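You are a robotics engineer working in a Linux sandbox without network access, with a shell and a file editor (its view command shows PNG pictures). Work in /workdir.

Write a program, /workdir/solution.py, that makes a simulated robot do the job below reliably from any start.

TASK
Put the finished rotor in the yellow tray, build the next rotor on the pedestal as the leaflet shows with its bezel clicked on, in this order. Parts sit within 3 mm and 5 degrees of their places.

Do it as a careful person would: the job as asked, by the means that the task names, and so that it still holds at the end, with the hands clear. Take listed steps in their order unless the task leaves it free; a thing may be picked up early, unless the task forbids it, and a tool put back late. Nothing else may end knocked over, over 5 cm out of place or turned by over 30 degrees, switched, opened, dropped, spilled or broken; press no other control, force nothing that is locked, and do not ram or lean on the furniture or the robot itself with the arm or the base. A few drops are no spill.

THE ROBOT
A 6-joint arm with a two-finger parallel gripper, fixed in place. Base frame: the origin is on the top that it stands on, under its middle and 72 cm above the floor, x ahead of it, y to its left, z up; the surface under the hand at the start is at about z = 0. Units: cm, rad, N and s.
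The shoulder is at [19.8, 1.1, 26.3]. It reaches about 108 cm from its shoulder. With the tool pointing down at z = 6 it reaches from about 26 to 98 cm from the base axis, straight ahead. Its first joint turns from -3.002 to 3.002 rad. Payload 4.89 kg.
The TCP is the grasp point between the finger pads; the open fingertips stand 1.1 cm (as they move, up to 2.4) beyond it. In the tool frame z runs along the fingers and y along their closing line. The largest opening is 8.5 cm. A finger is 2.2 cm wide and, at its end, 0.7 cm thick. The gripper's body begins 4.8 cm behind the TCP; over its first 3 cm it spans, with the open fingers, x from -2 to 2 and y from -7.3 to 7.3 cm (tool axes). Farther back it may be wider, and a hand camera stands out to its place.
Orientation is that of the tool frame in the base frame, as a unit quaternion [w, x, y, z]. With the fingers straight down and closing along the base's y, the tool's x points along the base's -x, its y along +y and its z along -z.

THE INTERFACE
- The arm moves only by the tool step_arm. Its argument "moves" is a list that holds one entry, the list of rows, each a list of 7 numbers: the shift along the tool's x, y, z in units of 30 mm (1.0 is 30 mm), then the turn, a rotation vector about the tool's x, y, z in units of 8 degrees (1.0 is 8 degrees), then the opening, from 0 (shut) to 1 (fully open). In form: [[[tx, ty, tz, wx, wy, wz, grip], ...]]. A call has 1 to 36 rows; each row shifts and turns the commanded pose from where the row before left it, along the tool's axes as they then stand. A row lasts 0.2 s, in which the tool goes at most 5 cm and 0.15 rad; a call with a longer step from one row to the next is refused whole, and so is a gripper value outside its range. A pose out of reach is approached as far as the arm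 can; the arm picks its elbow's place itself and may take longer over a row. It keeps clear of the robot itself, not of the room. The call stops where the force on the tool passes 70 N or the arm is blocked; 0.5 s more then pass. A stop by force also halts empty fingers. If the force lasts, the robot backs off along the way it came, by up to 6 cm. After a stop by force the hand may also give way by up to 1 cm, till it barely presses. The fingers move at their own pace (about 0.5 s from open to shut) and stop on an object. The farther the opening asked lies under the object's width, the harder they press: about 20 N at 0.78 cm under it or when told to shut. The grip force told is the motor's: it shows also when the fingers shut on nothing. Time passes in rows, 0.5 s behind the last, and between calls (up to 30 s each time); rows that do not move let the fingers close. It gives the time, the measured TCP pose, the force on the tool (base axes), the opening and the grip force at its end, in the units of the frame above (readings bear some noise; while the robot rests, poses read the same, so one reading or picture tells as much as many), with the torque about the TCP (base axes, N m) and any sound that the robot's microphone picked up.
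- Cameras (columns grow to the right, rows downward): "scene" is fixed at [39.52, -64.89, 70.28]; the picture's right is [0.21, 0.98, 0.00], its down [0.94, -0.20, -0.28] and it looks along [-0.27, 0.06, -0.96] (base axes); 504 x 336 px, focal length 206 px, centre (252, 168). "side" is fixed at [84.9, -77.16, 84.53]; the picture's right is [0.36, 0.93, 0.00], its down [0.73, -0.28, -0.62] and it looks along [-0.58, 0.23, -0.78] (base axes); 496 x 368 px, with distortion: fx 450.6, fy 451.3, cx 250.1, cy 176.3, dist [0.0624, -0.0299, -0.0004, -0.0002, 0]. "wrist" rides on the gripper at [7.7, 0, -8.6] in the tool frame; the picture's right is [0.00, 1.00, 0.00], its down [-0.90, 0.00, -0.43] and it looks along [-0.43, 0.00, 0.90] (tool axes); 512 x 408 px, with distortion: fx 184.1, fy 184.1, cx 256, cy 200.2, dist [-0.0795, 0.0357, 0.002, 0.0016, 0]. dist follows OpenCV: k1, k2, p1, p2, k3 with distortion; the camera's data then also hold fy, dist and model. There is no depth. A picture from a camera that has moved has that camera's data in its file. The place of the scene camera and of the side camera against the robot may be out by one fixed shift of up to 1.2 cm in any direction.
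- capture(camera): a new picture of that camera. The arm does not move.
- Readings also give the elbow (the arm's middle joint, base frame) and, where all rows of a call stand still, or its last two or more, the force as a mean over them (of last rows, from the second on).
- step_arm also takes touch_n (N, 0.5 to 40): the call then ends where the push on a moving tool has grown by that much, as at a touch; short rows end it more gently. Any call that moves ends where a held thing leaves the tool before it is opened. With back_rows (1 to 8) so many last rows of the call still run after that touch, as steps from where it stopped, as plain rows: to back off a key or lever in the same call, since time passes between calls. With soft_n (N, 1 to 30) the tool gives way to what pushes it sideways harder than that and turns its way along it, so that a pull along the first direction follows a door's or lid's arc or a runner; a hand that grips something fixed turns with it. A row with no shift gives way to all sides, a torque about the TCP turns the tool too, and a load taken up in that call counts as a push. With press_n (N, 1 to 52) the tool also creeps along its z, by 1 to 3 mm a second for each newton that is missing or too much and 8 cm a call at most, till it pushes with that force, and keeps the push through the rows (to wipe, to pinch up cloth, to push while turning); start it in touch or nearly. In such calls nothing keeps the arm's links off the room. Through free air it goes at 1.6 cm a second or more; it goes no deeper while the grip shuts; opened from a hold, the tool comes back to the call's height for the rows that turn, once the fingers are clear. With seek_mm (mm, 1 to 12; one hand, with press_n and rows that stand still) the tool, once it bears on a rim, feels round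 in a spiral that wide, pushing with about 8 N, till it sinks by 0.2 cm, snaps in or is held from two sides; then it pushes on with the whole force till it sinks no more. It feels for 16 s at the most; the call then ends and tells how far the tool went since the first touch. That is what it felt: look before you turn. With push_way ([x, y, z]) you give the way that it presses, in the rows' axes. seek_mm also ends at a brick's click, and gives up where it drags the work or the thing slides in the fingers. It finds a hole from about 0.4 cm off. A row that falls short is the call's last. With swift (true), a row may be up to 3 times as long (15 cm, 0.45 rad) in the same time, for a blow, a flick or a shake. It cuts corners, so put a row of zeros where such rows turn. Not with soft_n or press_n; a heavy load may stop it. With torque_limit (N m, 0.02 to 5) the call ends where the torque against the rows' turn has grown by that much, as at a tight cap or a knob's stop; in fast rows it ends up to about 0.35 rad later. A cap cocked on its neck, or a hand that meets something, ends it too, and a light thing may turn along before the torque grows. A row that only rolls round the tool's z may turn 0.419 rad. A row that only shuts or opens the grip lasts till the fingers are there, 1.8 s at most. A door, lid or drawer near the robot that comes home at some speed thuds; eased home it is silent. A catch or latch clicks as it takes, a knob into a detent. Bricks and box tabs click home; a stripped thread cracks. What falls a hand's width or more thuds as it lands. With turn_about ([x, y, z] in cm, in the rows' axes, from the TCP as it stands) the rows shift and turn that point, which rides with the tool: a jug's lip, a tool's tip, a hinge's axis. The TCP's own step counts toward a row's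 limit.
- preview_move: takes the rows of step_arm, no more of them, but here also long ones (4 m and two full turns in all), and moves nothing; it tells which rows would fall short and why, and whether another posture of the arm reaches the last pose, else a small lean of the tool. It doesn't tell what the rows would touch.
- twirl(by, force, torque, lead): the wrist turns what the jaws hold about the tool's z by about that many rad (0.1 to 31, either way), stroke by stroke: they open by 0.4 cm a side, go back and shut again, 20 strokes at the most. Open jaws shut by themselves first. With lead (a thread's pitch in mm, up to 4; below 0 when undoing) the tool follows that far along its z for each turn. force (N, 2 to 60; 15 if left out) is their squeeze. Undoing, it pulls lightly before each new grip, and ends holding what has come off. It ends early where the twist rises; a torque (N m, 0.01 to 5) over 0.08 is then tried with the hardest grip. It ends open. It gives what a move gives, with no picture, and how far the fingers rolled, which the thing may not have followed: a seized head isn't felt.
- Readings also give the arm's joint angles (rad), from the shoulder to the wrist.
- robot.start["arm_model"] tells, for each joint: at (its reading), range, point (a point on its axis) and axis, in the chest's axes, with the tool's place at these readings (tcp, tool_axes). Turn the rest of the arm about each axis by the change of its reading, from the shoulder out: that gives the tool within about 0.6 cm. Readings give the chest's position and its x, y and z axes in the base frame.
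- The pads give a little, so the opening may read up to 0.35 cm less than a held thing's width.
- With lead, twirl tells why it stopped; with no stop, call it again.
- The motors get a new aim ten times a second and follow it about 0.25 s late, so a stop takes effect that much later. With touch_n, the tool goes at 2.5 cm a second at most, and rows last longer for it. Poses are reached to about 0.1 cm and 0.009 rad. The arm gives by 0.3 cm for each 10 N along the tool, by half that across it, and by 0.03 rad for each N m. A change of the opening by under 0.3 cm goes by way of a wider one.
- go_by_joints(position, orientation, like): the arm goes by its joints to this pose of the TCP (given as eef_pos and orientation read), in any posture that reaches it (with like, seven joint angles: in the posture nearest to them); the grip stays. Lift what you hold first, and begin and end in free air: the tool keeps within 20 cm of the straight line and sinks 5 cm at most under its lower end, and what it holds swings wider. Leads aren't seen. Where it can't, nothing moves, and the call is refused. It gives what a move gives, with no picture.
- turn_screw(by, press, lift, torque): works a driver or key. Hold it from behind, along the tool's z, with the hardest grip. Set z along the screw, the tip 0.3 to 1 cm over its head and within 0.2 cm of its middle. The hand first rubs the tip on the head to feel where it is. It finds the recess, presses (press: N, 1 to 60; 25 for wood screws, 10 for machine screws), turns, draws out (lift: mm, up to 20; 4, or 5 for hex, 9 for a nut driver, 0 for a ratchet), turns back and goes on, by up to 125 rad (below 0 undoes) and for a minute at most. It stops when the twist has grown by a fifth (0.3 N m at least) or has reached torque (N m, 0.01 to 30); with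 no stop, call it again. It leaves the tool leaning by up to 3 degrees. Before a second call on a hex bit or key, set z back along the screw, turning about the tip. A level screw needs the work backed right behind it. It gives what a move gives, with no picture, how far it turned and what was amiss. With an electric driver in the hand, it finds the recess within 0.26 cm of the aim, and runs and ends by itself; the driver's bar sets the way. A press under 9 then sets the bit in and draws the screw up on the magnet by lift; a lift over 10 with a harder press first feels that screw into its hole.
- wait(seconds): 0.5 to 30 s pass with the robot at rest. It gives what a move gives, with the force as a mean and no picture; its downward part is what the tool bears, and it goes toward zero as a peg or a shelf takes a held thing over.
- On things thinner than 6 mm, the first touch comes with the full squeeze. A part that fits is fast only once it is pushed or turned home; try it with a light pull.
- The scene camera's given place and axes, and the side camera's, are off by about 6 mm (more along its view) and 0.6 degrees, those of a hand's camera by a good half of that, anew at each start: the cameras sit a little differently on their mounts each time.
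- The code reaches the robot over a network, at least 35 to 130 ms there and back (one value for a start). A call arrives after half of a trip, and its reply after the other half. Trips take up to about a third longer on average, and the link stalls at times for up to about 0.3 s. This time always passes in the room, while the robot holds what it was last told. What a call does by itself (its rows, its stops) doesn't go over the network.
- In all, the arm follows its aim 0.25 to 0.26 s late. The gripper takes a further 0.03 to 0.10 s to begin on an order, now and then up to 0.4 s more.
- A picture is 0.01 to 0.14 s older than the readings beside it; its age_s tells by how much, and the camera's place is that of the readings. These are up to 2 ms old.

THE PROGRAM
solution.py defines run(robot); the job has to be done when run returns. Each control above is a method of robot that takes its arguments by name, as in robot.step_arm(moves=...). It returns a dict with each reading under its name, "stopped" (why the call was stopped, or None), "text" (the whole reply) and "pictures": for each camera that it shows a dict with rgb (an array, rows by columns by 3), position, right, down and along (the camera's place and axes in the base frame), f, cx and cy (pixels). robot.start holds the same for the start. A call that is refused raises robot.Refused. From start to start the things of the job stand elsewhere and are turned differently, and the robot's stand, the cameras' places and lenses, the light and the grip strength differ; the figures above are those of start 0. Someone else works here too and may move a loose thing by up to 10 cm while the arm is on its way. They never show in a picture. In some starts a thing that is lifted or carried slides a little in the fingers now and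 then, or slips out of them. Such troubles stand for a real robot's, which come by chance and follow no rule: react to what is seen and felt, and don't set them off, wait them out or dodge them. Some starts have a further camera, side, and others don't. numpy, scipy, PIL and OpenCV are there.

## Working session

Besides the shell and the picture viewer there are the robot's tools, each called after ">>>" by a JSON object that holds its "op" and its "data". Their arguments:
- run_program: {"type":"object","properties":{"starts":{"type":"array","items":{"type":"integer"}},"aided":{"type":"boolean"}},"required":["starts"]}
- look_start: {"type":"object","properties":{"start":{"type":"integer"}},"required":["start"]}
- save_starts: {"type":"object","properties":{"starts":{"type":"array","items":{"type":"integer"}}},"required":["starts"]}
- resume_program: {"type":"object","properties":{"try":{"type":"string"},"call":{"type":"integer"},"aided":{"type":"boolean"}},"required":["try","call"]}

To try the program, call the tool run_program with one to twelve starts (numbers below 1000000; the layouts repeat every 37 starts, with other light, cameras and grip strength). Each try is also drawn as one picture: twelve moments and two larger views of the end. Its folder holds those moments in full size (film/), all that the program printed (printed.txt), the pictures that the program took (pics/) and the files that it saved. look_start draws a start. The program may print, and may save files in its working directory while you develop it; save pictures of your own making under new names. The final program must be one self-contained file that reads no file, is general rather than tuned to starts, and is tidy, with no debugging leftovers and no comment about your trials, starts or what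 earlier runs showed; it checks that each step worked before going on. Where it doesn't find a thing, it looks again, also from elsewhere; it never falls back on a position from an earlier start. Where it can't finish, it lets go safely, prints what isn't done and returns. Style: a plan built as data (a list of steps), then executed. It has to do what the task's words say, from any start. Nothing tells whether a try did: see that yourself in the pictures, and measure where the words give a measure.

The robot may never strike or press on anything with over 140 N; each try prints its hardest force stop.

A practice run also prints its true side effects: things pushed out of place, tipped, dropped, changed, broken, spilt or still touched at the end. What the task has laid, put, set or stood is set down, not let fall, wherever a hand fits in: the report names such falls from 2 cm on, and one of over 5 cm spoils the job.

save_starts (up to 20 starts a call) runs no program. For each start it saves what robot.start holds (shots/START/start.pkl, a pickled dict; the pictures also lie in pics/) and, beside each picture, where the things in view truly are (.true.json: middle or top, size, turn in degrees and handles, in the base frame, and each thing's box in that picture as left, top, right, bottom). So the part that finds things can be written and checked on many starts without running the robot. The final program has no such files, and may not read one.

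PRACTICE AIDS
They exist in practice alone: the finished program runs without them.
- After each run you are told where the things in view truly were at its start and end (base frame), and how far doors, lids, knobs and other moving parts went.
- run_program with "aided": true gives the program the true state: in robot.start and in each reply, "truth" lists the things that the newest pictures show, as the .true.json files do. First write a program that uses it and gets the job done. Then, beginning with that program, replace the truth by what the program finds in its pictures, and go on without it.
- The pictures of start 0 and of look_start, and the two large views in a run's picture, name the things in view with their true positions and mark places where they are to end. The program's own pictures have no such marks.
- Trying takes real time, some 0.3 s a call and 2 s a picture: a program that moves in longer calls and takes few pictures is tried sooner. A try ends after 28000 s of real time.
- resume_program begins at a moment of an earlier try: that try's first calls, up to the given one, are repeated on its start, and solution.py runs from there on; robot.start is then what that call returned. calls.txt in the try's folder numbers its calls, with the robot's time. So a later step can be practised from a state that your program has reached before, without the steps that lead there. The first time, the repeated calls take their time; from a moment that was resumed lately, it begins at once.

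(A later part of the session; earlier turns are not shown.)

```bash
cd /workdir && cat src/c_vision.py
```

```text
# -------------------------------------------------------------------------------- vision

CAMERA = shift(7.7, 0, -8.6) @ turn(y=-25.47 * DEG) @ turn(z=90 * DEG)  # in the tool frame
# A slack tells how far each of a pose's six numbers (shifts, then turns) is expected to be off.
MOUNT_SLACK = np.array([0.5, 0.5, 0.5, 0.01, 0.01, 0.01])
LEVEL = np.array([1, 1, 0, 0, 0, 0.1])
LOOSE = np.array([1, 1, 1, 0.2, 0.2, 0.1])
NOWHERE = np.zeros((1, 3))


def nudged(T, x):
    """Pose T after a small shift x[:3] and turn x[3:] in its own axes."""
    return T @ shift(*x[:3]) @ turn(*x[3:])


def sample(image, pixels):
    """The image at these (column, row) places; zero outside it."""
    flat = pixels.reshape(-1, pixels.shape[-2], 2).astype(np.float32)
    values = cv2.remap(image, flat, None, cv2.INTER_LINEAR)
    return values.reshape(pixels.shape[:-1] + image.shape[2:])


class View:
    """An undistorted picture with its camera.

    `given` is the camera's pose, and `mount` its error; all wrist views share one such array.
    `hand` is what of the gripper and its load is in the way.
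    """

    def __init__(self, picture, given, mount=np.zeros(6), hand=()):
        self.given, self.mount, self.hand = given, mount, list(hand)
        self.focal = np.array([picture["f"], picture.get("fy", picture["f"])])
        self.centre = np.array([picture["cx"], picture["cy"]])
        K = np.vstack([np.c_[np.diag(self.focal), self.centre], UP])
        rgb = np.ascontiguousarray(picture["rgb"])
        maps = cv2.initUndistortRectifyMap(K, np.array(picture.get("dist", [0] * 5), float), None,
                                           K, rgb.shape[1::-1], cv2.CV_32FC1)
        self.rgb = cv2.remap(rgb, *maps, cv2.INTER_CUBIC, borderMode=cv2.BORDER_REPLICATE)
        light = cv2.GaussianBlur(np.log(self.rgb.astype(np.float32) + 25), (0, 0), 0.6)
        gx, gy = cv2.Scharr(light, -1, 1, 0) / 32, cv2.Scharr(light, -1, 0, 1) / 32
        self.slopes = np.dstack([(a * b).mean(2) for a, b in ((gx, gx), (gx, gy), (gy, gy))])
        xx, xy, yy = np.moveaxis(self.slopes, 2, 0)
        energy = xx + yy + 1e-9
        self.grain = 4 * np.median(energy) + 0.015 ** 2
        crest = np.maximum(np.sqrt(energy) - cv2.GaussianBlur(np.sqrt(energy), (0, 0), 2.2), 0)
        crest /= crest + 0.5 * np.sqrt(self.grain)
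        self.crests = np.dstack([crest * (xx - yy) / energy, crest * 2 * xy / energy,
                                 np.ones_like(crest), crest])

    @property
    def T(self):
        return nudged(self.given, self.mount)

    def pixels(self, local):
        return local[..., :2] / np.maximum(local[..., 2:], 0.5) * self.focal + self.centre

    def project(self, points):
        return self.pixels(apply(inverse(self.T), points))

    def ground(self, pixels, height):
        """Where the sight lines through these pixels come down to this height."""
        rays = np.c_[(pixels - self.centre) / self.focal, np.ones(len(pixels))] @ self.T[:3, :3].T
        return self.T[:3, 3] + rays * (height - self.T[2, 3]) / np.minimum(rays[:, 2:], -0.05)

    def outline(self, shape, T, gap, others=()):
        """The thing's edge points that show, about `gap` pixels apart, with their normals."""
        eye = self.T[:3, 3]
        spacing = gap * norm(apply(T, shape.centre) - eye) / self.focal[0]
        edges = shape.edges(apply(inverse(T), eye), spacing)
        for other in others:
            if other.near_line(apply(T, shape.centre), eye, shape.size):
                edges = edges[~other.hides(apply(T, edges[:, :3]), eye)]
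        ends = self.project(apply(T, [edges[:, :3], edges[:, :3] + 0.01 * edges[:, 3:]]))
        along = ends[1] - ends[0]
        return edges[:, :3], along[:, ::-1] * (1, -1) / (norm(along, axis=1, keepdims=True) + 1e-9)

    def free(self, claimed):
        """Per pixel, whether it shows neither the hand nor a detail of the claimed things."""
        free = np.ones(self.rgb.shape[:2], np.uint8)
        for thing in [*self.hand, *claimed]:
            for solid in thing.shape.solids:
                points = apply(thing.T, solid.edges(None, 0.2)[:, :3] if solid.plain
                               else solid.corners())
                pixels = self.project(points).round().astype(np.int32)
                if solid.plain:
                    for pixel in pixels[~thing.hides(points, self.T[:3, 3])]:
                        cv2.circle(free, tuple(pixel), 1, 0, -1)
                else:
                    cv2.fillConvexPoly(free, cv2.convexHull(pixels), 0)
        return cv2.erode(free, np.ones((5, 5), np.uint8)).astype(np.float32)

    def without(self, things):
        """This view with the edges of known things rubbed out."""
        kept = np.ones(self.rgb.shape[:2], np.uint8)
        for thing in things:
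            if apply(inverse(self.T), thing.middle)[2] > 0:
                points = self.outline(thing.shape, thing.T, 1.0, [t for t in things if t is not thing])[0]
                for pixel in self.project(apply(thing.T, points)).round().astype(np.int32):
                    cv2.circle(kept, tuple(pixel), 2, 0, -1)
        view = copy(self)
        view.crests = self.crests * kept[..., None]
        return view

    def directions(self, blur=0.0, claimed=()):
        """Per pixel the edge's doubled direction, whether the pixel is free, and its edginess."""
        field = self.crests * self.free(claimed)[..., None]
        return cv2.GaussianBlur(field, (0, 0), blur) if blur else field


def agreement(field, pixels, normals):
    """How well edges at these pixels run along the picture's, and how many could be seen."""
    values = sample(field, pixels)
    x, y = normals.T
    return (values[..., 0] * (x * x - y * y) + values[..., 1] * 2 * x * y).mean(-1), \
        values[..., 2].mean(-1)


def scan(shape, views, attitudes, places, blur=0.0, claimed=(), others=(), tile=6.0):
    """The score, 0 to 1, of the shape at each attitude (rows) shifted to each place (columns)."""
    tiles = np.unique((places - places.min(0)) // tile, axis=0, return_inverse=True)[1].ravel()
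    agreed, seen = np.zeros((2, len(attitudes), len(places)))
    for view in views:
        field, inward = view.directions(blur, claimed), inverse(view.T)
        for members in (np.flatnonzero(tiles == k) for k in range(tiles.max() + 1)):
            middle = places[members].mean(0)
            offsets = ((places[members] - middle) @ inward[:3, :3].T)[:, None].astype(np.float32)
            for row, attitude in enumerate(attitudes):
                T = shift(*middle) @ attitude
                local = apply(inward @ T, shape.centre)
                if norm(local[:2]) > 1.8 * local[2] + shape.size:
                    continue
                points, normals = view.outline(shape, T, 1.5 + 0.5 * shape.size, others)
                if len(points):
                    pixels = view.pixels(apply(inward @ T, points).astype(np.float32) + offsets)
                    weight = min(1.0, 30 / norm(local)) ** 2
                    score, share = agreement(field, pixels, normals)
                    agreed[row, members] += weight * score
                    seen[row, members] += weight * share
    return agreed / (seen + 0.6)


def oddness(views, places, claimed):
    """How much there is at each place that is neither bare bench, a straight line nor claimed."""
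    odd, seen = np.zeros((2, len(places)))
    for view in views:
        field = view.directions(4.0, claimed)
        share, curved = field[..., 2], field[..., 3] - norm(field[..., :2], axis=2)
        field = np.dstack([curved - np.median(curved[share > 0.9]) * share, share])
        values = sample(field, view.project(places)[None])[0]
        values *= np.minimum(1, 30 / norm(places - view.T[:3, 3], axis=1))[:, None] ** 2
        odd, seen = odd + values[:, 0], seen + values[:, 1]
    return odd / (seen + 0.6)


def peaks(values, places, count, apart):
    """The places with the highest values, best first."""
    values, found = values.copy(), []
    for _ in range(count):
        found.append(places[values.argmax()])
        values[norm(places - found[-1], axis=1) < apart] = -np.inf
    return found


def best_pose(shape, views, attitudes, places, **options):
    scores = scan(shape, views, attitudes, places, **options)
    row, column = np.unravel_index(scores.argmax(), scores.shape)
    return shift(*places[column]) @ attitudes[row]


def score(shape, views, T, others=()):
    return scan(shape, views, [T], NOWHERE, others=others)[0, 0]


def match_edges(view, shape, T, reach, others):
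    """Edge points of the shape, their normals, the picture's edge near each, and its weight."""
    points, normals = view.outline(shape, T, 2.0, [*view.hand, *others])
    if not len(points):
        return points, normals, normals, np.zeros(0)
    pixels = view.project(apply(T, points))
    steps = span(2 * reach + 0.5, 0.25)
    xx, xy, yy = np.moveaxis(
        sample(view.slopes, pixels[:, None] + steps[:, None] * normals[:, None]), 2, 0)
    x, y = normals.T[..., None]
    across = np.maximum(xx * x * x + 2 * xy * x * y + yy * y * y, 0)
    sure = np.maximum(2 * across - xx - yy, 0) / (xx + yy + view.grain)
    peak = (across >= np.roll(across, 1, 1)) & (across > np.roll(across, -1, 1))
    peak[:, [0, -1]] = False
    merit = peak * sure * np.exp(-0.5 * (steps / reach) ** 2)
    rows, best = np.arange(len(points)), merit.argmax(1)
    near = np.clip(best[:, None] + np.arange(-4, 5), 0, len(steps) - 1)
    mass = np.maximum(across[rows[:, None], near] - 0.6 * across[rows, best, None], 0) + 1e-12
    offset = (mass * steps[near]).sum(1) / mass.sum(1)
    return points, normals, pixels + offset[:, None] * normals, merit[rows, best]


def solve(misfit, count):
    """Numbers of about unit size that make the misfit, in pixels, small; outliers count little."""
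    x = np.zeros(count)
    for _ in range(2):
        errors = misfit(x)
        slopes = np.array([misfit(x + 1e-3 * unit) - errors for unit in np.eye(count)]) / 1e-3
        weights = np.ones(len(errors))
        for scale in (3, 1.5, 0.8, 0.5, 0.5, 0.5, 0.5, 0.5):
            weighted = slopes * weights
            step = np.linalg.solve(weighted @ slopes.T + np.eye(count), -weighted @ errors - x)
            weights = 1 / np.hypot(1, (errors + step @ slopes) / scale)
        x = x + step
    return x


def adjust(views, matches, T, slack, pivot, mount_slack=None):
    """The pose that best explains the matched edges; also trims the camera's mount if asked.

    The slack holds for the axes of the frame `pivot`.
    """
    mount = views[0].mount

    def moved(x):
        return nudged(pivot, x[:6] * slack) @ inverse(pivot) @ T

    def misfit(x):
        camera, errors = mount if mount_slack is None else mount + x[6:] * mount_slack, []
        for view, (points, normals, pixels, weights) in zip(views, matches):
            seen = view.pixels(apply(inverse(nudged(view.given, camera)) @ moved(x), points))
            errors.append(((seen - pixels) * normals).sum(1) * np.sqrt(weights))
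        return np.concatenate(errors)

    x = solve(misfit, 6 if mount_slack is None else 12)
    if mount_slack is not None:
        mount += x[6:] * mount_slack
    return moved(x)


def fit(shape, views, T, slack, others=(), reaches=(2.0, 1.3, 0.9, 0.7), pivot=None, mount_slack=None):
    """Refine a pose that is right to within a few pixels."""
    pivot = shift(*apply(T, shape.centre)) if pivot is None else pivot
    for reach in reaches:
        matches = [match_edges(view, shape, T, reach, others) for view in views]
        T = adjust(views, matches, T, slack, pivot, mount_slack)
    return T


def trim_mount(shape, views, T, slack):
    """Find the camera's error of place from views of one thing, however far each is off."""
    shifts = grid(span(14, 1), span(14, 1))[:, None, :2]
    matches = []
    for view in views:
        points, normals = view.outline(shape, T, 3.0, view.hand)
        pixels = view.project(apply(T, points)) + shifts
        best = agreement(view.directions(0.7), pixels, normals)[0].argmax()
        matches.append((points, normals, pixels[best], np.ones(len(points))))
    return adjust(views, matches, T, slack, T, MOUNT_SLACK)


def spun(shape, views, T, slack, others):
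    """Settle the turn about the axis of a thing whose round body has been found."""
    if shape.period:
        spins = [T @ turn(z=angle) for angle in np.arange(0, shape.period, 4 * DEG)]
        T = best_pose(shape, views, spins, NOWHERE, blur=0.7, others=others)
    return fit(shape, views, T, slack, others, reaches=(1.3, 0.9, 0.7))


def recognise(shape, views, near, radius, others):
    """The best score and pose of the shape, standing or tipped, on or just above a place."""
    body, step, found = shape.turned(), 0.2 + 0.04 * shape.size, [(0, None)]
    others = [other for other in others if other.distance(near[None], 25.0)[0] < 25]
    views = [view.without(others) for view in views]
    heights = (0, 0.4, 0.8, 1.25, 2.5) + (1.8, 3.1, 3.7) * bool(near[2])
    for attitudes, heights, count, slack, bonus in (
            ([pose()], [0], 1, LEVEL, 0.05),
            (shape.tipped(shape.rests, 15 * DEG), [0], 3, LEVEL, 0.05),
            (shape.tipped(range(0, 181, 20), 20 * DEG), heights, 6, LOOSE, 0)):
        places = near + grid(span(radius, step), span(radius, step), heights)
        scores = scan(body, views, attitudes, places, 1.0, others=others, tile=2 * radius + 5)
        finer = grid(span(0.4, 0.1), span(0.4, 0.1), span(0.3 * slack[2], 0.15))
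        for row in np.argsort(-scores.max(1))[:count]:
            T = best_pose(body, views, [attitudes[row]], places[scores[row].argmax()] + finer,
                          blur=0.5, others=others)
            T = spun(shape, views, fit(body, views, T, slack, others), slack, others)
            if not any(Thing(shape, T).clashes(other) for other in [TABLE, *others]):
                found.append((score(shape, views, T, others) + bonus, T))
                DEBUG.append((bonus, T, views, others))
        if max(merit for merit, _ in found) > 0.35:
            break
    return max(found, key=lambda option: option[0])


DEBUG = []
```

```bash
cd /workdir && cat src/d_arm.py src/e_cell.py
```

```text
# --------------------------------------------------------------------------------- robot

SHOULDER = np.array([6.0, 0.0, 26.3])
UPPER_ARM, FOREARM, SIDE, WRIST, HAND = 42.5, 39.2, 13.4, 10.0, 24.2
# Within these joint angles the arm has its elbow up and stays off its own post.
LOWEST = np.array([-1.86, -1.0, 0.22, -0.4, 0.5, -3.0])
HIGHEST = np.array([2.7, 1.9, 2.65, 3.9, 2.64, 3.0])
FULL_OPENING = 8.52
DOWN = pose(axes=np.diag([-1.0, 1.0, -1.0]))
ROBOT_BASE = Thing(Shape([Box((-17, -22, 0), (17, 15, 11)), Tube(11, 0, 36, at=(6, 0, 0))]), pose())


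def joints_for(T):
    """The joint angles that bring the tool to this pose, or None."""
    x, y, z = T[:3, :3].T
    centre = T[:3, 3] - HAND * z - SHOULDER
    if norm(centre[:2]) < SIDE + 12:
        return None
    q1 = np.arctan2(centre[1], centre[0]) - np.arcsin(SIDE / norm(centre[:2]))
    ahead, left = polar(1, q1), polar(1, q1 + np.pi / 2)
    link = np.cross(z, left)
    link /= norm(link) + 1e-9
    out, up = (centre - WRIST * link) @ ahead, (centre - WRIST * link)[2]
    bend = (out ** 2 + up ** 2 - UPPER_ARM ** 2 - FOREARM ** 2) / (2 * UPPER_ARM * FOREARM)
    q3 = np.arccos(np.clip(bend, -1, 1))
    q2 = np.arctan2(out, up) - np.arctan2(FOREARM * np.sin(q3), UPPER_ARM + FOREARM * bend)
    q = np.array([q1, q2, q3, q2 + q3 - np.arctan2(-link[2], link @ ahead),
                  np.arccos(np.clip(z @ left, -1, 1)), np.arctan2(y @ link, -x @ link)])
    return q if np.all((LOWEST < q) & (q < HIGHEST)) else None


def posture(q):
    """The tool's pose at these joint angles, and points along the arm from the elbow on."""
    ahead, left = polar(1, q[0]), polar(1, q[0] + np.pi / 2)
    upper, fore, link = (np.sin(a) * ahead + np.cos(a) * UP
                         for a in (q[1], q[1] + q[2], q[1] + q[2] - q[3] + np.pi / 2))
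    z = np.cos(q[4]) * left + np.sin(q[4]) * np.cross(left, link)
    x = -np.cos(q[5]) * link - np.sin(q[5]) * np.cross(z, link)
    chain = np.cumsum([SHOULDER + UPPER_ARM * upper, FOREARM * fore, SIDE * left, WRIST * link], 0)
    points = np.vstack([np.linspace(a, b, n) for a, b, n in zip(chain, chain[1:], (8, 3, 3))])
    return pose(chain[-1] + HAND * z, np.array([x, np.cross(z, x), z]).T), points


def fingertip(opening):
    """How far the fingertips stand beyond the TCP."""
    return np.interp(opening, [0, 0.8, 2.1, 3.8, 6.0, 8.5], [2.37, 2.41, 2.41, 2.27, 1.87, 1.08])


def hand_balls(opening):
    """Balls (x, y, z, radius) in the tool frame that cover the hand."""
    inside, tip = opening / 2, fingertip(opening)
    finger = [(np.linspace(-1.1, 1.1, 5), inside + np.array([0, 0.35, 0.7]), [tip], 0),
              ([-1.1, 0, 1.1], [inside, inside + 0.7], tip - np.array([0.7, 1.5, 2.5, 3.6]), 0),
              ([-0.75, 0, 0.75], [inside + 1.35], tip - np.array([0.65, 1.5, 2.5, 3.6]), 0),
              ([-0.6, 0.6], [inside + 0.9, inside + 2.4], [tip - 5.0], 0.9),
              ([0], [inside / 2 + 4.5], [tip / 2 - 6.2], 1.2), ([0], [6.2], [-7.0, -8.8], 1.2),
              ([0], [0, 2.2], [-7.0], 2.1), ([0], [0.5], [-11, -14, -17, -20], 4.0),
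              ([8.2], [0], [-10.5], 2.3), ([-4.3], [0], [-10.5], 2.4)]
    half = np.vstack([np.c_[grid(xs, ys, zs), np.full(len(xs) * len(ys) * len(zs), radius)]
                      for xs, ys, zs, radius in finger])
    return np.vstack([half, half * (1, -1, 1, 1)])


def hand_shape(opening):
    """What of the gripper stands in the wrist camera's view."""
    inside, tip = opening / 2, fingertip(opening)
    return Shape([Box((-1.2, side * (inside - 0.08), -6), (1.2, side * (inside + 1.45), tip + 0.1))
                  for side in (-1, 1)] + [Box((-9, -30, -9), (1.9, 30, tip - 4.0))])


def gaps(balls, tools, things, within=8.0):
    """For each tool pose, the least distance from the balls to the things."""
    points = np.vstack([apply(T, balls[:, :3]) for T in tools])
    found = np.min([thing.distance(points, within) for thing in things], axis=0)
    return (found.reshape(len(tools), -1) - balls[:, 3]).min(1)


class Arm:
    """Moves the tool and takes the wrist camera's pictures."""

    ROW_SHIFT, ROW_TURN = 3.0, 8 * DEG

    def __init__(self, robot):
        self.robot = robot
        self.mount = np.zeros(6)
        self.load, self.width = None, 0  # the held thing, posed in the tool frame, and its width
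        self.heard = ""
        self.note(robot.start)
        self.grip = min(1.0, self.opening / FULL_OPENING)

    def note(self, reply):
        w, *xyz = reply["orientation"]
        self.T = pose(reply["eef_pos"], Rotation.from_quat([*xyz, w]).as_matrix())
        self.q = np.delete(reply["joint angles"], 2)
        self.opening, self.reply = reply["opening"], reply
        self.heard += str(reply.get("heard", ""))

    def rows(self, poses, step, twist):
        """Rows for straight moves through these poses."""
        rows, now = [], self.T
        for goal in poses:
            way, spin = goal[:3, 3] - now[:3, 3], turn_between(now, goal)
            count = int(max(norm(way) / step, norm(spin) / twist)) + 1
            for k in range(count):
                axes = (now @ turn(*spin * k / count))[:3, :3]
                rows.append([*way @ axes / count / self.ROW_SHIFT, *spin / count / self.ROW_TURN,
                             self.grip])
            now = goal
        return np.array(rows).tolist()

    def send(self, rows, **options):
        """Run the rows; tell whether they all ran."""
        for first in range(0, len(rows), 36):
            self.note(self.robot.step_arm(moves=[rows[first:first + 36]], **options))
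            if self.reply["stopped"] or "out of reach" in self.reply["text"]:
                return False
        return True

    def rest(self, count):
        return [[0.0] * 6 + [float(self.grip)]] * count

    def line(self, *poses, step=2.0, twist=0.12, **options):
        return self.send(self.rows(poses, step, twist), **options)

    def follow(self, path):
        """Go through these joint angles and come to rest."""
        return self.send(self.rows([posture(q)[0] for q in path], 4.5, 0.145) + self.rest(1))

    def settle(self, goal, within=0.05):
        """Come to a pose nearby as exactly as the arm can."""
        for share in (1.0, 0.7, 0.6, 0.6, 0.5, 0.5):
            error = np.r_[apply(inverse(self.T), goal[:3, 3]), turn_between(self.T, goal)]
            if norm((goal - self.T)[:3, 3] * (1, 1, 0.4)) + 3 * norm(error[3:]) < within + 0.015:
                break
            self.line(nudged(self.T, share * error))

    def set_opening(self, opening):
        self.grip = float(np.clip(opening / FULL_OPENING, 0, 1))
        self.send(self.rest(1))

    def capture(self, past_load=True):
        hand = [Thing(hand_shape(self.opening), self.T)]
        if self.load and past_load:
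            hand.append(Thing(self.load.shape, self.T @ self.load.T))
        picture = self.robot.capture(camera="wrist")["pictures"]["wrist"]
        return View(picture, self.T @ CAMERA, self.mount, hand)


def joint_path(*corners):
    """Closely spaced joint angles along the straight lines between these."""
    path = []
    for a, b in zip(corners, corners[1:]):
        A, B = posture(a)[0], posture(b)[0]
        count = int(max(np.abs(b - a).max() / 0.11, norm((B - A)[:3, 3]) / 3.2)) + 1
        path += list(np.linspace(a, b, count + 1)[1:])
    return path


def raised(T, height):
    """Joint angles with the tool lifted to this height, drawn in as far as reach demands."""
    inward = (SHOULDER - T[:3, 3]) * (1, 1, 0)
    for pull in range(0, 30, 2):
        q = joints_for(shift(*inward / norm(inward) * pull + UP * max(0, height - T[2, 3])) @ T)
        if q is not None:
            return q
    return None


def viewpoint(target, distance, heading, slope):
    """The tool pose from which the target shows just clear of the fingers, this far away.

    The line of sight runs toward `heading` and down by `slope`.
    """
    sight = CAMERA @ turn(x=12 * DEG)
    T = turn(z=heading) @ turn(y=slope - np.arcsin(sight[2, 2])) @ DOWN
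    return shift(*target - apply(T @ sight, distance * UP)) @ T


# ------------------------------------------------------------------------- the work cell

TABLE = Thing(Shape([Box((-200, -200, -50), (200, 200, 0))]), pose())
OVER_PARTS = Thing(TABLE.shape, shift(z=4.8))
OVER_LEAFLET = Thing(TABLE.shape, shift(z=26.5))
# In the leaflet's frame: its slope, on along the next station's leaflet, and the wall behind.
BACKDROP = Shape([Box((0, -90, 0), (12, 21, 29.7), LEAN), Box((18, -150, 0), (60, 150, 150))])
NEXT_STATION = Shape([Box((-12, -90, 0), (25, -38, 11))])
# From a start with the elbow under the hand, these joint angles lead to the usual posture.
UNFOLDING = [(2.5, -1.45, 1.51, 0.06, 1.57, -1.57), (2.5, -1.2, 1.0, 1.37, 1.57, -1.57),
             (2.5, -1.2, 1.0, 1.37, 2.4, -1.57), (2.5, -0.75, 1.0, 1.82, 2.4, -1.57),
             (2.5, -0.2, 1.0, 2.37, 2.4, -1.57), (2.5, 0.0, 1.0, 2.57, 2.4, -1.57),
             (1.8, 0.0, 1.3, 2.0, 1.57, -1.57), (1.0, 0.0, 1.3, 1.3, 1.57, -1.0)]


class Cell:
    """What is known of the bench, and safe travel over it."""

    def __init__(self, robot):
        self.robot, self.arm = robot, Arm(robot)
        self.room = [ROBOT_BASE, OVER_LEAFLET]
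        self.things = {}

    def others(self, name=None):
        return [thing for key, thing in self.things.items() if key != name]

    def clearance(self, path, opening=None, things=None):
        """The gap that the arm and the hand keep, per posture; by default that of free travel."""
        balls, load = hand_balls(self.arm.opening if opening is None else opening), self.arm.load
        if things is None:
            things = [OVER_PARTS, *self.others()]
            if load:
                balls = np.vstack([balls, np.pad(apply(load.T, load.shape.corners), ((0, 0), (0, 1)))])
        things = self.room + things
        tools, links = zip(*map(posture, path))
        arm = np.min([thing.distance(np.vstack(links), 12.0) for thing in things], axis=0) - 5.5
        return np.minimum(gaps(balls, tools, things), arm.reshape(len(path), -1).min(1))

    def route(self, goal):
        """A joint path to the goal that keeps its distance from everything, or None."""
        start = self.arm.q
        ends = [posture(q)[0] for q in (start, goal)]
        end_gaps = self.clearance([start, goal])
        lifts = [[(T[2, 3], q)] + [(z, raised(T, z)) for z in (12, 16, 20, 24, 29, 35, 42) if z > T[2, 3] + 1]
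                 for T, q in zip(ends, (start, goal))]
        for pair in sorted(product(*lifts), key=lambda pair: pair[0][0] ** 2 + pair[1][0] ** 2):
            vias = [q for _, q in pair]
            if any(via is None for via in vias):
                continue
            path = joint_path(start, *vias, goal)
            points = np.array([posture(q)[0][:3, 3] for q in path])
            need = np.min([gap - 0.5 + 0.2 * norm(points - T[:3, 3], axis=1)
                           for gap, T in zip(end_gaps, ends)], axis=0)
            if np.all(self.clearance(path) >= np.minimum(need, 2.5)):
                return path
        return None

    def travel(self, goal):
        """Go to this tool pose; tell whether the tool got there."""
        q = joints_for(goal)
        path = None if q is None else self.route(q)
        return path is not None and self.arm.follow(path)

    def look(self, target, distance, heading, slope):
        """A view of the target from about there, as far as the arm and the room allow."""
        screens = [thing for thing in self.others() if norm((thing.middle - target)[:2]) > 4
                   and thing.distance(target[None])[0] > 0.7]
        changes = product((0, 3, 6, 10, 16), span(180, 20), (0, -10, 10, -20, 20, -30, -40))
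        for farther, aside, steeper in sorted(
                changes, key=lambda c: c[0] / 4 + abs(c[1]) / 35 + abs(c[2]) / 14):
            T = viewpoint(target, distance + farther, heading + aside * DEG, slope + steeper * DEG)
            q = joints_for(T)
            if (q is not None and self.clearance([q])[0] > 2.0
                    and not any(thing.hides(target[None], (T @ CAMERA)[:3, 3]) for thing in screens)
                    and self.travel(T)):
                return self.arm.capture()
        raise Trouble("there is no place to look from")

    def look_around(self, target, distance, sides):
        """Views from several (heading, slope), in degrees; heading 0 is away from the robot."""
        outward = np.arctan2(*(target - SHOULDER)[1::-1])
        headings = [outward + heading * DEG for heading, _ in sides]
        turns = [abs(wrap(heading + np.pi - yaw_of(self.arm.T))) for heading in headings]
        order = list(zip(headings, sides))[::1 if turns[0] < turns[-1] else -1]
        return [self.look(target, distance, heading, slope * DEG) for heading, (_, slope) in order]

    def rise(self):
        """Bring the arm to its usual posture, with the hand above everything on the bench."""
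        arm = self.arm
        if arm.q[1] < LOWEST[1]:
            arm.follow(joint_path(arm.q, *np.array(UNFOLDING[:4])))
            T = posture(UNFOLDING[4])[0]
            arm.note(self.robot.go_by_joints(
                position=T[:3, 3].tolist(),
                orientation=np.roll(Rotation.from_matrix(T[:3, :3]).as_quat(), 1).tolist(),
                like=np.insert(UNFOLDING[4], 2, 0.0).tolist()))
            arm.follow(joint_path(arm.q, *np.array(UNFOLDING[5:])))
        elif arm.T[2, 3] < 34:
            arm.line(shift(z=34 - arm.T[2, 3]) @ arm.T)
```

```bash
cd /workdir && cat src/f_find.py src/g_grasp.py
```

```text
# ------------------------------------------------------------------------ finding things

STATION = assembly((PEDESTAL, pose()), (ROTOR, SLEEVE_SEAT), period=2 * np.pi)
WORK_AREA = grid(span(28, 0.4), 8 + span(44, 0.4))  # in the bench frame
SURVEY_STOPS = [(x, y, 0) for k, y in enumerate((-20, 0, 20, 40)) for x in (-12, 4, 20)[::(-1) ** k]]
SIDES = ((-100, 60), (-35, 80), (35, 52), (100, 66))
SURE, LIKELY = 0.3, 0.2  # scores of a part in near views


def yellow_place(view):
    """Where on the bench the largest yellow patch of this view lies, or None."""
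    yellow = cv2.inRange(cv2.cvtColor(view.rgb, cv2.COLOR_RGB2HSV), (17, 130, 70), (33, 255, 255))
    count, labels, stats, _ = cv2.connectedComponentsWithStats(yellow)
    if count < 2 or stats[1:, cv2.CC_STAT_AREA].max() < 150:
        return None
    rows, columns = np.nonzero(labels == 1 + stats[1:, cv2.CC_STAT_AREA].argmax())
    return np.median(view.ground(np.c_[columns, rows], 1.0), axis=0) * (1, 1, 0)


class Finder(Cell):
    """Finds the things on the bench and keeps their poses in `things`."""

    def __init__(self, robot):
        super().__init__(robot)
        self.bench = None
        self.surveys, self.close_ups = {}, []  # views that hold till something is handled

    def station_leads(self):
        """Where to seek the pedestal: by the tray, else all round the robot."""
        for camera in ("scene", "side"):
            if camera in self.robot.start["pictures"]:
                picture = self.robot.capture(camera=camera)["pictures"][camera]
                axes = np.transpose([picture[axis] for axis in ("right", "down", "along")])
                place = yellow_place(View(picture, pose(picture["position"], axes)))
                if place is not None and 30 < norm(place) < 110:
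                    yield place
        yield from polar(65, np.array([-25, -65, 20, 65, 110]) * DEG)

    def find_station(self):
        """Find the pedestal with the finished rotor, and trim the wrist camera's mount on it."""
        body = STATION.turned()
        for lead in self.station_leads():
            outward = np.arctan2(lead[1], lead[0])
            views = [self.look(lead + apply(turn(z=outward), offset), 44, outward, 74 * DEG)
                     for offset in ((-6, 0, 0), (-20, -10, 0), (-20, 10, 0))]
            places = lead + grid(span(32, 0.8), span(32, 0.8))
            T = best_pose(body, views, [pose()], places, blur=1.0, tile=12)
            views += self.look_around(apply(T, 10 * UP), 32, ((-90, 62), (0, 85), (80, 62), (160, 68)))
            T = trim_mount(body, views, T, LEVEL)
            T = fit(body, views, T, LEVEL, reaches=(2.0, 1.3), mount_slack=MOUNT_SLACK)
            T = spun(STATION, views[3:], T, LEVEL, ())
            if score(STATION, views[3:], T) > 0.2:
                break
            self.arm.mount[:] = 0
        else:
            raise Trouble("the pedestal with the finished rotor is not in sight")
        self.things = {"pedestal": Thing(PEDESTAL, T), "finished rotor": Thing(ROTOR, T @ SLEEVE_SEAT)}
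        self.find_furniture(views, T)
        views += self.look_around(apply(T, 8 * UP), 21, ((-130, 55), (-45, 58), (30, 85), (120, 55)))
        self.bench = fit(STATION, views, T, LEVEL, mount_slack=MOUNT_SLACK)
        self.things["pedestal"].T = self.bench
        self.things["finished rotor"].T = self.bench @ SLEEVE_SEAT
        self.find_tray(views)

    def find_furniture(self, views, bench):
        """Find the leaflet, which stands across the bench's x, and the rack before it."""
        for name, shape, turns, places in (
                ("leaflet", LEAFLET, span(8, 2), grid(22 + span(6, 0.4), span(16, 0.4))),
                ("rack", RACK, [0], grid(12 + span(8, 0.4), span(30, 0.4)))):
            T = best_pose(shape, views, [bench @ turn(z=angle * DEG) for angle in turns],
                          places @ bench[:3, :3].T, blur=1.0, others=self.others(), tile=20)
            self.things[name] = Thing(shape, fit(shape, views, T, LEVEL, self.others()))
        self.room = [ROBOT_BASE, Thing(BACKDROP, self.things["leaflet"].T), Thing(NEXT_STATION, bench)]

    def find_tray(self, views):
        """Find the tray in these views, else look for it round the pedestal."""
        others = self.others("tray")
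        for stop in (0, 18, 0), (-10, 10, 0), (5, 30, 0), (0, -15, 0):
            places = [place for place in map(yellow_place, views) if place is not None]
            if places:
                near = np.median(places, axis=0) + grid(span(8, 0.5), span(8, 0.5))
                turns = [turn(z=angle * DEG) for angle in range(0, 90, 4)]
                T = best_pose(TRAY, views, turns, near, blur=1.0, others=others, tile=20)
                T = fit(TRAY, views, T, LEVEL, others)
                if score(TRAY, views, T, others) > LIKELY:
                    self.things["tray"] = Thing(TRAY, T)
                    return
            views = self.look_around(apply(self.bench, stop), 34, SIDES[1:3])
        raise Trouble("the tray is not in sight")

    def forget_views(self):
        self.surveys, self.close_ups = {}, []

    def survey(self, heading):
        if heading not in self.surveys:
            self.surveys[heading] = [
                self.look(apply(self.bench, stop), 30, yaw_of(self.bench) + heading * DEG, 76 * DEG)
                for stop in SURVEY_STOPS]
        return self.surveys[heading]

    def close_up(self, place, distance):
        for seen, views in self.close_ups:
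            if norm(seen - place) < 1.5:
                return views
        self.close_ups.append((place, self.look_around(place, distance, SIDES)))
        return self.close_ups[-1][1]

    def leads(self, shape, views, places, others):
        """The places where these views show something like the shape, the likeliest first."""
        solid = self.room + [thing for thing in others if thing.shape is not PEDESTAL]
        places = places[np.min([thing.distance(places + 3 * UP) for thing in solid], axis=0) > 0]
        standing = scan(shape.turned(), views, [pose()], places, 0.8, others, tile=8)[0]
        odd = oddness(views, places + 1.8 * UP, others)
        if shape.size > 3:
            return peaks(standing, places, 1, 8) + peaks(odd, places, 3, 8)
        return peaks(standing + odd, places, 8, 2.2)

    def find(self, name, shape, last=None):
        """Find a part, first round the place where it last was, then all over the bench."""
        self.things.pop(name, None)
        self.arm.set_opening(0)
        others, area = self.others(), apply(self.bench, WORK_AREA)
        for heading in (None, 0, 80, -80)[last is None:]:
            if heading is None:
                views = self.look_around(last * (1, 1, 0), 28, SIDES)
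                leads = self.leads(shape, views, last * (1, 1, 0) + grid(span(16, 0.4), span(16, 0.4)), others)
            else:
                leads = self.leads(shape, self.survey(heading), area, others)
            found = [(0, None)]
            for lead in leads:
                near = self.close_up(lead + shape.centre[2] * UP, 14 + 1.2 * shape.size)
                found.append(recognise(shape, near, lead, 1.0 + 0.5 * shape.size, others))
                if found[-1][0] > SURE:
                    break
            merit, T = max(found, key=lambda option: option[0])
            if merit > LIKELY:
                self.things[name] = Thing(shape, T)
                return
        raise Trouble(f"the {name} is not in sight")

    def find_on_pedestal(self, name, shape, seat):
        """Whether a part has come to lie on the pedestal or on what is built there."""
        self.things.pop(name, None)
        self.arm.set_opening(0)
        floor = apply(self.bench, min(seat[2, 3], 6.7) * UP)
        views = self.look_around(floor + 3 * UP, 18, SIDES)
        merit, T = recognise(shape, views, floor, 4.5, self.others())
        if merit > SURE:
            self.things[name] = Thing(shape, T)
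        return merit > SURE

    def still_there(self, name):
        """Whether a new view shows the thing where it was found."""
        thing, views = self.things[name], [self.arm.capture()]
        places = grid(span(3, 0.1), span(3, 0.1))
        scores = scan(thing.shape, views, [thing.T], places, others=self.others(name), tile=7)[0]
        here = scores[norm(places, axis=1) < 0.25].max()
        self.there_score = here, scores.max()
        return here > max(0.1, 0.7 * scores.max())


# -------------------------------------------------------------------------------- grasps

# grip: where the fingertips' edge crosses the part; they close along its y, turned by a spin.
# width, opening, release: the gap between the fingers when holding, before and after it.
# entry: how far above its seat the part first engages; shorts: how far above it may be let go.
Part = namedtuple("Part", "shape grip spins width opening release entry shorts clicks",
                  defaults=((0,), False))
# grip: the tool in the part's frame; pick, seat: the part's pose, turned as suits the hand.
Grasp = namedtuple("Grasp", "cost grip pick seat short")

HOVER = 4.5  # the hand comes and goes straight up and down within this height


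def grips(part):
    """The tool poses in which the part can be held, with their costs, the plainest first."""
    found, balls, itself = [], hand_balls(part.opening), [Thing(part.shape, pose())]
    for spin, pitch, aside, higher in product(
            part.spins, span(60, 10) * DEG, span(0.6, 0.3), (0, -0.3, 0.3, 0.55)):
        grip = (part.grip @ shift(z=higher) @ turn(z=spin * DEG) @ turn(y=pitch) @ DOWN
                @ shift(aside, 0, -fingertip(part.width)))
        cost = 3 * abs(pitch) - 0.5 * pitch + 1.5 * abs(aside - 0.6 * np.sin(pitch)) + 2 * abs(higher)
        if gaps(balls, [grip], itself)[0] > 0.1:
            found.append((cost, grip))
    return sorted(found, key=lambda option: option[0])


def likenesses(shape, T):
    """The poses in which the shape fills the same room as in this one."""
    return [T @ turn(z=angle) for angle in np.arange(0, 2 * np.pi - 0.01, shape.period or 15 * DEG)]


def crowding(gap):
    """The cost of working this close to other things."""
    return np.where(gap < 0.15, np.inf, 5 * np.maximum(0, 0.6 - gap))


def strain(path):
    """The cost of working at these joint angles."""
    if any(q is None for q in path):
        return np.inf
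    return 6 * max(0, 0.25 - np.minimum(path - LOWEST, HIGHEST - path).min()) + 0.05 * abs(path[0][5])


def easiest(cell, poses, grip, opening, height, things, limit):
    """Of these poses of a part the easiest to come straight down to, if it costs under the limit."""
    tools, best = [T @ grip for T in poses], (np.inf, None)
    leans = [3 * abs(tool[2, 1]) for tool in tools]
    floors = leans + crowding(gaps(hand_balls(opening), tools, things, 4.7))
    floors = [floor + strain([joints_for(tool)]) if floor < limit else np.inf
              for floor, tool in zip(floors, tools)]
    for k in np.argsort(floors):
        if floors[k] >= min(limit, best[0] - 0.1):
            break
        path = [joints_for(shift(z=z) @ tools[k]) for z in (0, 0.7, 1.5, 3, height)]
        if strain(path) < np.inf:
            cost = leans[k] + strain(path) + crowding(cell.clearance(path, opening, things).min())
            best = min(best, (cost, poses[k]), key=lambda option: option[0])
    return best


def plan_grasp(cell, name, part, seat):
    """The best way to take the part from where it lies to its seat."""
    best, things = Grasp(np.inf, None, None, None, 0), [TABLE, *cell.others(name)]
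    picks, seats = likenesses(part.shape, cell.things[name].T), likenesses(part.shape, seat)
    for cost, grip in grips(part):
        if cost >= best.cost:
            break
        taking, pick = easiest(cell, picks, grip, part.opening, HOVER, things, best.cost - cost)
        for short in part.shorts:
            if cost + taking + short < best.cost:
                placing, seat = easiest(cell, seats, shift(z=short) @ grip, part.release,
                                        part.entry + 3, things, best.cost - cost - taking - short)
                if cost + taking + short + placing < best.cost:
                    best = Grasp(cost + taking + short + placing, grip, pick, seat, short)
    if best.grip is None:
        raise Trouble("the hand cannot get at it")
    return best
```

```bash
cd /workdir && cat src/h_job.py src/dev.py
```

```text
# ------------------------------------------------------------------------------- the job

Step = namedtuple("Step", "name part onto seat")

ACROSS = turn(z=90 * DEG)
A_ROTOR = Part(ROTOR, shift(z=5.45), range(0, 120, 15), 3.35, 5.2, 5.2, 3.0)
A_SLEEVE = Part(SLEEVE, shift(4.8, 0, 2.2) @ ACROSS, (0, 180), 0.4, 2.1, 1.7, 0.7)
A_CARRIER = Part(CARRIER, shift(z=3.5), (0, 30, 60, 90), 3.02, 4.2, 3.8, 3.5)
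A_STUD = Part(STUD, shift(z=2.1), (0,), 1.37, 2.5, 1.9, 1.7, (0, 0.4, 0.8))
A_HUB = Part(HUB, shift(z=2.4), (0,), 3.35, 4.6, 4.2, 2.0, (0, 0.4, 0.8))
A_BEZEL = Part(BEZEL, shift(5.0, 0, 1.35) @ ACROSS, (0, 180), 0.35, 1.9, 1.6, 0.8, clicks=True)

PLAN = [Step("finished rotor", A_ROTOR, "tray", shift(z=0.4)),
        Step("sleeve", A_SLEEVE, "pedestal", SLEEVE_SEAT),
        Step("carrier", A_CARRIER, "pedestal", CARRIER_SEAT),
        Step("first stud", A_STUD, "carrier", STUD_SEATS[0]),
        Step("second stud", A_STUD, "carrier", STUD_SEATS[1]),
        Step("third stud", A_STUD, "carrier", STUD_SEATS[2]),
        Step("hub", A_HUB, "carrier", HUB_SEAT),
        Step("bezel", A_BEZEL, "pedestal", BEZEL_SEAT)]

# Slacks of a held part about its place between the pads, and of a part in its seat.
CARRIED = np.array([0, 0, 0.4, 0, 0, 0])
BUMPED = np.array([0.1, 0.03, 0.4, 0.02, 0.1, 0.02])
SEATED = np.array([0.3, 0.3, 0.3, 0, 0, 0.1])
# Where a part is tried, about the expected place, until it goes in.
PROBES = [np.zeros(3)] * 2 + list(polar(0.2, np.array([0, 180, 90, 270]) * DEG))
ATTEMPTS = 6


class Builder(Finder):
    """Carries out the steps of the plan."""

    def __init__(self, robot):
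        super().__init__(robot)
        self.last_seen = {}  # where each part was that has to be found anew

    def go(self, tool):
        arrived = self.travel(tool)
        self.check_hold()
        if not arrived:
            raise Trouble("the hand did not get there")

    def check_hold(self):
        """Make sure that what was gripped is still between the fingers."""
        arm = self.arm
        if arm.load and abs(arm.opening - arm.width) > 0.2:
            arm.load = None
            raise Trouble("it is not in the hand")

    def measure_load(self, slack):
        """See how far a part has slid or swung between the pads; the fingers hide a small one."""
        arm, shape = self.arm, self.arm.load.shape
        self.load_score = 0
        if shape.size < 3:
            return
        T, views = arm.T @ arm.load.T, [arm.capture(past_load=False)]
        pads = arm.T @ shift(z=fingertip(arm.width) - 0.5)
        pads = pads @ turn(y=np.arctan2(pads[2, 0], pads[2, 2]))
        swings = [pads @ turn(y=swing) @ inverse(pads) @ T for swing in span(3 * slack[4], 0.03)]
        slides = grid(span(3 * slack[0], 0.08), [0], span(3 * slack[2], 0.08)) @ pads[:3, :3].T
        T = best_pose(shape, views, swings, slides, blur=0.6)
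        T = fit(shape, views, T, slack, reaches=(1.3, 0.9, 0.7), pivot=pads)
        self.load_score = score(shape, views, T)
        if score(shape, views, T) > 0.12:
            arm.load.T = inverse(arm.T) @ T

    def pick(self, name, part, grasp):
        arm, tool = self.arm, grasp.pick @ grasp.grip
        arm.set_opening(part.opening)
        self.go(shift(z=HOVER) @ tool)
        if not self.still_there(name):
            raise Trouble("it is no longer where it was")
        arm.settle(shift(z=HOVER) @ tool, 0.1)
        arm.line(shift(z=0.3) @ tool, step=0.45, touch_n=6)
        if arm.T[2, 3] > tool[2, 3] + 0.6:
            raise Trouble("something is in the fingers' way")
        arm.settle(tool)
        self.forget_views()
        arm.set_opening(0)
        offset = apply(inverse(tool), arm.T[:3, 3]) * (1, 0, 1)
        arm.load, arm.width = Thing(part.shape, shift(*-offset) @ inverse(grasp.grip)), part.width
        arm.heard = ""
        del self.things[name]
        self.check_hold()
        arm.line(shift(z=1) @ tool, step=0.4)
        arm.line(shift(z=HOVER) @ tool, step=1.2)
        self.check_hold()

    def lower(self, height, touch):
        """Go straight down to this height; tell whether nothing was touched."""
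        arm = self.arm
        free = height > arm.T[2, 3] or arm.line(shift(z=height - arm.T[2, 3]) @ arm.T,
                                                 step=0.15, touch_n=touch)
        self.check_hold()
        return free

    def insert(self, part, seat, short):
        """Lower the held part until it is `short` of its seat; where it meets a rim, try again."""
        arm = self.arm
        self.go(shift(z=part.entry + 3) @ seat @ inverse(arm.load.T))
        for count, probe in enumerate(PROBES):
            self.measure_load(BUMPED if count else CARRIED)
            tool = shift(*probe) @ seat @ inverse(arm.load.T)
            arm.line(shift(z=part.entry + 1) @ tool, step=1.0)
            arm.settle(shift(z=part.entry + 1) @ tool, 0.08)
            if self.lower(tool[2, 3] + part.entry + 0.15, 3):
                arm.settle(shift(z=part.entry + 0.15) @ tool)
            self.aimed = (arm.T - tool)[:3, 3]
            for touch in (3, 6):
                self.lower(tool[2, 3] + (short or -0.25), touch)
                above = arm.T[2, 3] - tool[2, 3] - short
                if above < 0.15:
                    break
            self.depth = (arm.T - tool)[:3, 3], count
            if above < max(0.4, (part.entry - short) / 2):
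                return
            arm.line(shift(z=part.entry + 2) @ tool, step=1.0)
            self.check_hold()
        raise Trouble("it does not go in")

    def click(self):
        """Press the held part down until it is heard to click."""
        arm = self.arm
        for force in (8, 12, 16, 22):
            if "snap" not in arm.heard:
                arm.send(arm.rest(8), press_n=force, push_way=(-arm.T[2, :3]).tolist())
        arm.line(shift(z=0.02) @ arm.T)
        if "snap" not in arm.heard:
            raise Trouble("it does not click")

    def let_go(self, opening):
        arm = self.arm
        arm.set_opening(opening)
        arm.load = None
        arm.line(shift(z=2.5) @ arm.T, step=0.8)
        arm.line(shift(z=2.0) @ arm.T)

    def give_up(self, name, part, grasp):
        """Put a part that is still held back where it came from; note where to seek it."""
        arm = self.arm
        self.things.pop(name, None)
        if arm.load:
            arm.line(shift(z=part.entry + 1) @ arm.T, step=1.0)
            if self.travel(shift(z=HOVER) @ grasp.pick @ grasp.grip):
                arm.settle(shift(z=HOVER) @ grasp.pick @ grasp.grip)
            arm.line(shift(z=2.4 - arm.T[2, 3]) @ arm.T, step=0.25, touch_n=4)
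        self.last_seen[name] = apply(arm.T, 2 * UP)
        self.let_go(max(part.release, arm.opening))
        self.forget_views()

    def move(self, name, part, seat, onto=None):
        """Take the part from where it lies to the seat; if that fails, let go of it safely."""
        arm, grasp = self.arm, plan_grasp(self, name, part, seat)
        try:
            self.pick(name, part, grasp)
            if onto == "tray":
                grasp = grasp._replace(seat=self.follow_tray(grasp.seat))
            self.insert(part, grasp.seat, grasp.short)
            if part.clicks:
                self.click()
            if onto == "carrier":
                self.true_up_carrier()
        except Trouble:
            self.give_up(name, part, grasp)
            raise
        self.let_go(part.release)

    def follow_tray(self, seat):
        """Go over a seat in the tray; if the tray has been moved, the seat goes with it."""
        before = self.things["tray"].T
        self.go(shift(z=7) @ seat @ inverse(self.arm.load.T))
        if not self.still_there("tray"):
            self.find_tray(self.look_around(before[:3, 3], 34, SIDES[1:3]))
        return shift(*(self.things["tray"].T - before)[:3, 3]) @ seat

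    def true_up_carrier(self):
        """Turn the carrier square to the bench by the part that is held in it."""
        carrier = self.things["carrier"]
        askew = wrap(yaw_of(carrier.T) - yaw_of(self.bench @ CARRIER_SEAT), THIRD)
        if abs(askew) > 1.5 * DEG:
            square = carrier.T @ turn(z=-askew)
            self.arm.line(square @ inverse(carrier.T) @ self.arm.T, step=0.1)
            carrier.T = square

    def seat_of(self, step):
        return self.things[step.onto].T @ step.seat

    def inspect(self, step):
        """Look at the part in its seat and note its pose, or that it has to be sought."""
        shape, holder, seat = step.part.shape, self.things[step.onto], self.seat_of(step)
        self.things[step.name] = Thing(shape, seat)
        self.arm.set_opening(0)
        views = self.look_around(apply(seat, shape.centre), 17, ((-90, 62), (0, 70), (90, 62)))
        if step.onto == "carrier":
            holder.T = fit(CARRIER, views, holder.T, LEVEL, self.others(step.onto))
        others = self.others(step.name)
        T = spun(shape, views, fit(shape.turned(), views, self.seat_of(step), SEATED, others), SEATED, others)
        self.things[step.name].T = T
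        self.seat_score = score(shape, views, T, others), inverse(self.seat_of(step)) @ T
        if score(shape, views, T, others) < SURE:
            self.last_seen[step.name] = self.things.pop(step.name).middle
            raise Trouble("it is not seen in its seat")

    def is_seated(self, step):
        part, off = step.part, inverse(self.seat_of(step)) @ self.things[step.name].T
        return (norm(off[:2, 3]) < (2 if step.onto == "tray" else 0.3) and abs(off[2, 3]) < 0.25
                and tilt_of(off) < 8 * DEG and (not part.clicks or "snap" in self.arm.heard)
                and (step.onto == "tray" or not part.shape.period
                     or abs(wrap(yaw_of(off), part.shape.period)) < 6 * DEG))

    def free_spot(self, name):
        """A place on the bench with room all round, in easy reach."""
        places = apply(self.bench, WORK_AREA)[::7]
        room = np.min([thing.distance(places + UP, 14.0) for thing in self.room + self.others(name)], 0)
        reach = norm((places - SHOULDER)[:, :2], axis=1)
        return places[np.argmax(room - 0.3 * np.maximum(abs(reach - 58) - 10, 0)
                                - 0.05 * norm(places - self.things[name].middle, axis=1))]

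    def take_stock(self, steps):
        """Find all parts that are still to be fitted, so that the hand can keep clear of them."""
        for step in sorted(steps, key=lambda step: -step.part.shape.size):
            try:
                self.find(step.name, step.part.shape)
            except Trouble:
                continue  # it is sought again when its turn comes

    def attempt(self, step):
        """Bring the step nearer its end; tell whether it is done."""
        name, part = step.name, step.part
        if name not in self.things:
            last = self.last_seen.get(name)
            on_top = last is not None and norm((last - self.bench[:3, 3])[:2]) < 7 and last[2] > 6
            if not (on_top and self.find_on_pedestal(name, part.shape, self.seat_of(step))):
                self.find(name, part.shape, last)
        if tilt_of(self.things[name].T) > 45 * DEG:
            self.last_seen[name] = spot = self.free_spot(name)
            self.move(name, part._replace(entry=0.2, shorts=(0,), clicks=False), shift(*spot))
            return False
        if not self.is_seated(step):
            self.move(name, part, self.seat_of(step), step.onto)
            self.inspect(step)
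        return self.is_seated(step)

    def carry_out(self, step):
        for _ in range(ATTEMPTS):
            try:
                if self.attempt(step):
                    return
            except Trouble as trouble:
                print(f"{step.name}: {trouble}")
        raise Trouble(f"the {step.name} could not be put in place")


def run(robot):
    builder, to_do = Builder(robot), list(PLAN)
    try:
        builder.rise()
        builder.arm.set_opening(0)
        builder.find_station()
        while to_do:
            builder.carry_out(to_do[0])
            if to_do.pop(0).onto == "tray":
                builder.take_stock(to_do)
    except (Trouble, robot.Refused) as trouble:
        print(f"Stopped: {trouble}. Not done: {', '.join(step.name for step in to_do)}.")
    builder.rise()


# ---- development recorder
import pickle, time, traceback
np.set_printoptions(suppress=True, linewidth=200, precision=2)
_LOG = open('dev.txt', 'w')
def say(*a, loud=False):
    print(f'[{REC.calls}]', *a, file=_LOG, flush=True)
    if loud: _print(f'[{REC.calls}]', *a)
_print = print
class Recorder:
    def __init__(s, robot):
        s._r = robot; s.start = robot.start; s.Refused = robot.Refused; s.log = []; s.last = robot.start; s.tag = ''; s.calls = 0; s.truth = robot.start.get('truth'); s.b = None; s.known = {}
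    def __getattr__(s, name):
        f = getattr(s._r, name)
        def call(**k):
            rep = f(**k); s.calls += 1
            if name == 'capture':
                pic = {a: b for a, b in rep['pictures'][k['camera']].items() if a != 'rgb'}
                arm = s.b.arm
                s.log.append(dict(pic=pic, cam=k['camera'], eef_pos=s.last['eef_pos'], orientation=s.last['orientation'], opening=s.last['opening'], truth=rep.get('truth'), tag=s.tag, call=s.calls,
                                  mount=arm.mount.copy(), load=None if arm.load is None else arm.load.T.copy(), things={n: t.T.copy() for n, t in s.b.things.items()}))
                s.truth = rep.get('truth')
            elif name != 'preview_move':
                s.last = rep
                st = rep['stopped']
                if st or 'out of reach' in rep['text'] or 'heard' in rep:
                    say('   !', name, (st or '')[:70], rep.get('heard', ''), 'REACH' * ('out of reach' in rep['text']), rep['eef_pos'], rep['ft_force'], rep['opening'], loud=bool(st and 'as much as was asked' not in st))
            return rep
        return call
def versus(shape, T):
    """estimate minus truth"""
    key = {id(ROTOR): 'rotor', id(SLEEVE): 'sleeve', id(CARRIER): 'carrier', id(STUD): 'stud', id(HUB): 'hub', id(BEZEL): 'bezel', id(TRAY): 'tray'}[id(shape)]
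    c = apply(T, shape.centre); tt = [t for e in REC.log[-3:] for t in e['truth'] or [] if key in t['name'] and 'centre' in t][::-1]
    if not tt: return f'at {c} tilt {tilt_of(T)/DEG:.0f}'
    t = min(tt, key=lambda t: round(norm(c - t['centre']) / 2))
    yaw = wrap(yaw_of(T) - (t['yaw'] + 90 * (key in ('carrier', 'rotor'))) * DEG, shape.period) / DEG if shape.period else 0
    return f"at {c} err {c - t['centre']} tilt {tilt_of(T)/DEG:.1f}/{t['tilt']} dyaw {yaw:.1f}"
def hook(cls, name, after):
    f = getattr(cls, name)
    def g(self, *a, **k):
        old, REC.tag = REC.tag, name + ' ' + (a[0] if a and isinstance(a[0], str) else a[0].name if a and isinstance(a[0], Step) else REC.tag.partition(' ')[2])
        try: r = f(self, *a, **k)
        except Trouble as e: say(name, 'TROUBLE', e); raise
        finally: REC.tag = old
        after(self, r, *a); return r
    setattr(cls, name, g)
hook(Builder, 'find_station', lambda s, r: say('station', versus(ROTOR, s.things['finished rotor'].T), 'mount', s.arm.mount * [1, 1, 1, 100, 100, 100], 'rack', (inverse(s.bench) @ s.things['rack'].T)[:2, 3], 'leaf', (inverse(s.bench) @ s.things['leaflet'].T)[:2, 3], 'tray', (inverse(s.bench) @ s.things['tray'].T)[:2, 3]))
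hook(Builder, 'find', lambda s, r, n, sh, *a: say('find', n, versus(sh, s.things[n].T)))
hook(Builder, 'measure_load', lambda s, r, sl: say('  load', 'B' if sl is BUMPED else 'C', f'{s.load_score:.2f} o{s.arm.opening}', versus(s.arm.load.shape, s.arm.T @ s.arm.load.T), 'inhand', apply(s.arm.load.T, s.arm.load.shape.centre)))
hook(Builder, 'still_there', lambda s, r, n: say('  there', n, np.array(s.there_score), versus(s.things[n].shape, s.things[n].T)))
hook(Builder, 'insert', lambda s, r, *a: say('  inserted', s.aimed, *s.depth))
hook(Builder, 'find_on_pedestal', lambda s, r, n, *a: say('on pedestal', n, r))
hook(Builder, 'inspect', lambda s, r, st: say('SEAT', st.name, f'{s.seat_score[0]:.2f}', 'off', s.seat_score[1][:3, 3], f'tilt {tilt_of(s.seat_score[1])/DEG:.1f} yaw {yaw_of(s.seat_score[1])/DEG:.1f}', versus(st.part.shape, s.things[st.name].T)))
_plan, _recognise, _run, _init = plan_grasp, recognise, run, Builder.__init__
def plan_grasp(cell, name, part, seat):
    t = time.time(); g = _plan(cell, name, part, seat)
    say('plan', name, f'cost {g.cost:.1f} tilt {tilt_of(g.pick @ g.grip @ DOWN)/DEG:.0f}/{tilt_of(g.seat @ g.grip @ DOWN)/DEG:.0f} short {g.short} t {time.time() - t:.0f}', 'inhand', apply(inverse(g.grip), part.shape.centre)); return g
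def recognise(shape, views, near, radius, others):
    t = time.time(); r = _recognise(shape, views, near, radius, others); say(f'    rec {r[0]:.2f} t {time.time() - t:.0f}', r[1] is not None and versus(shape, r[1])); return r
def _i(self, robot): REC.b = self; _init(self, robot)
Builder.__init__ = _i
def run(robot):
    global REC
    REC = Recorder(robot); t = time.time()
    try: _run(REC)
    except Exception: traceback.print_exc(); say(traceback.format_exc())
    pickle.dump(REC.log, open('log.pkl', 'wb')); say('end', REC.last.get('clock'), 'pics', len(REC.log), 'real', round(time.time() - t), loud=True)
```

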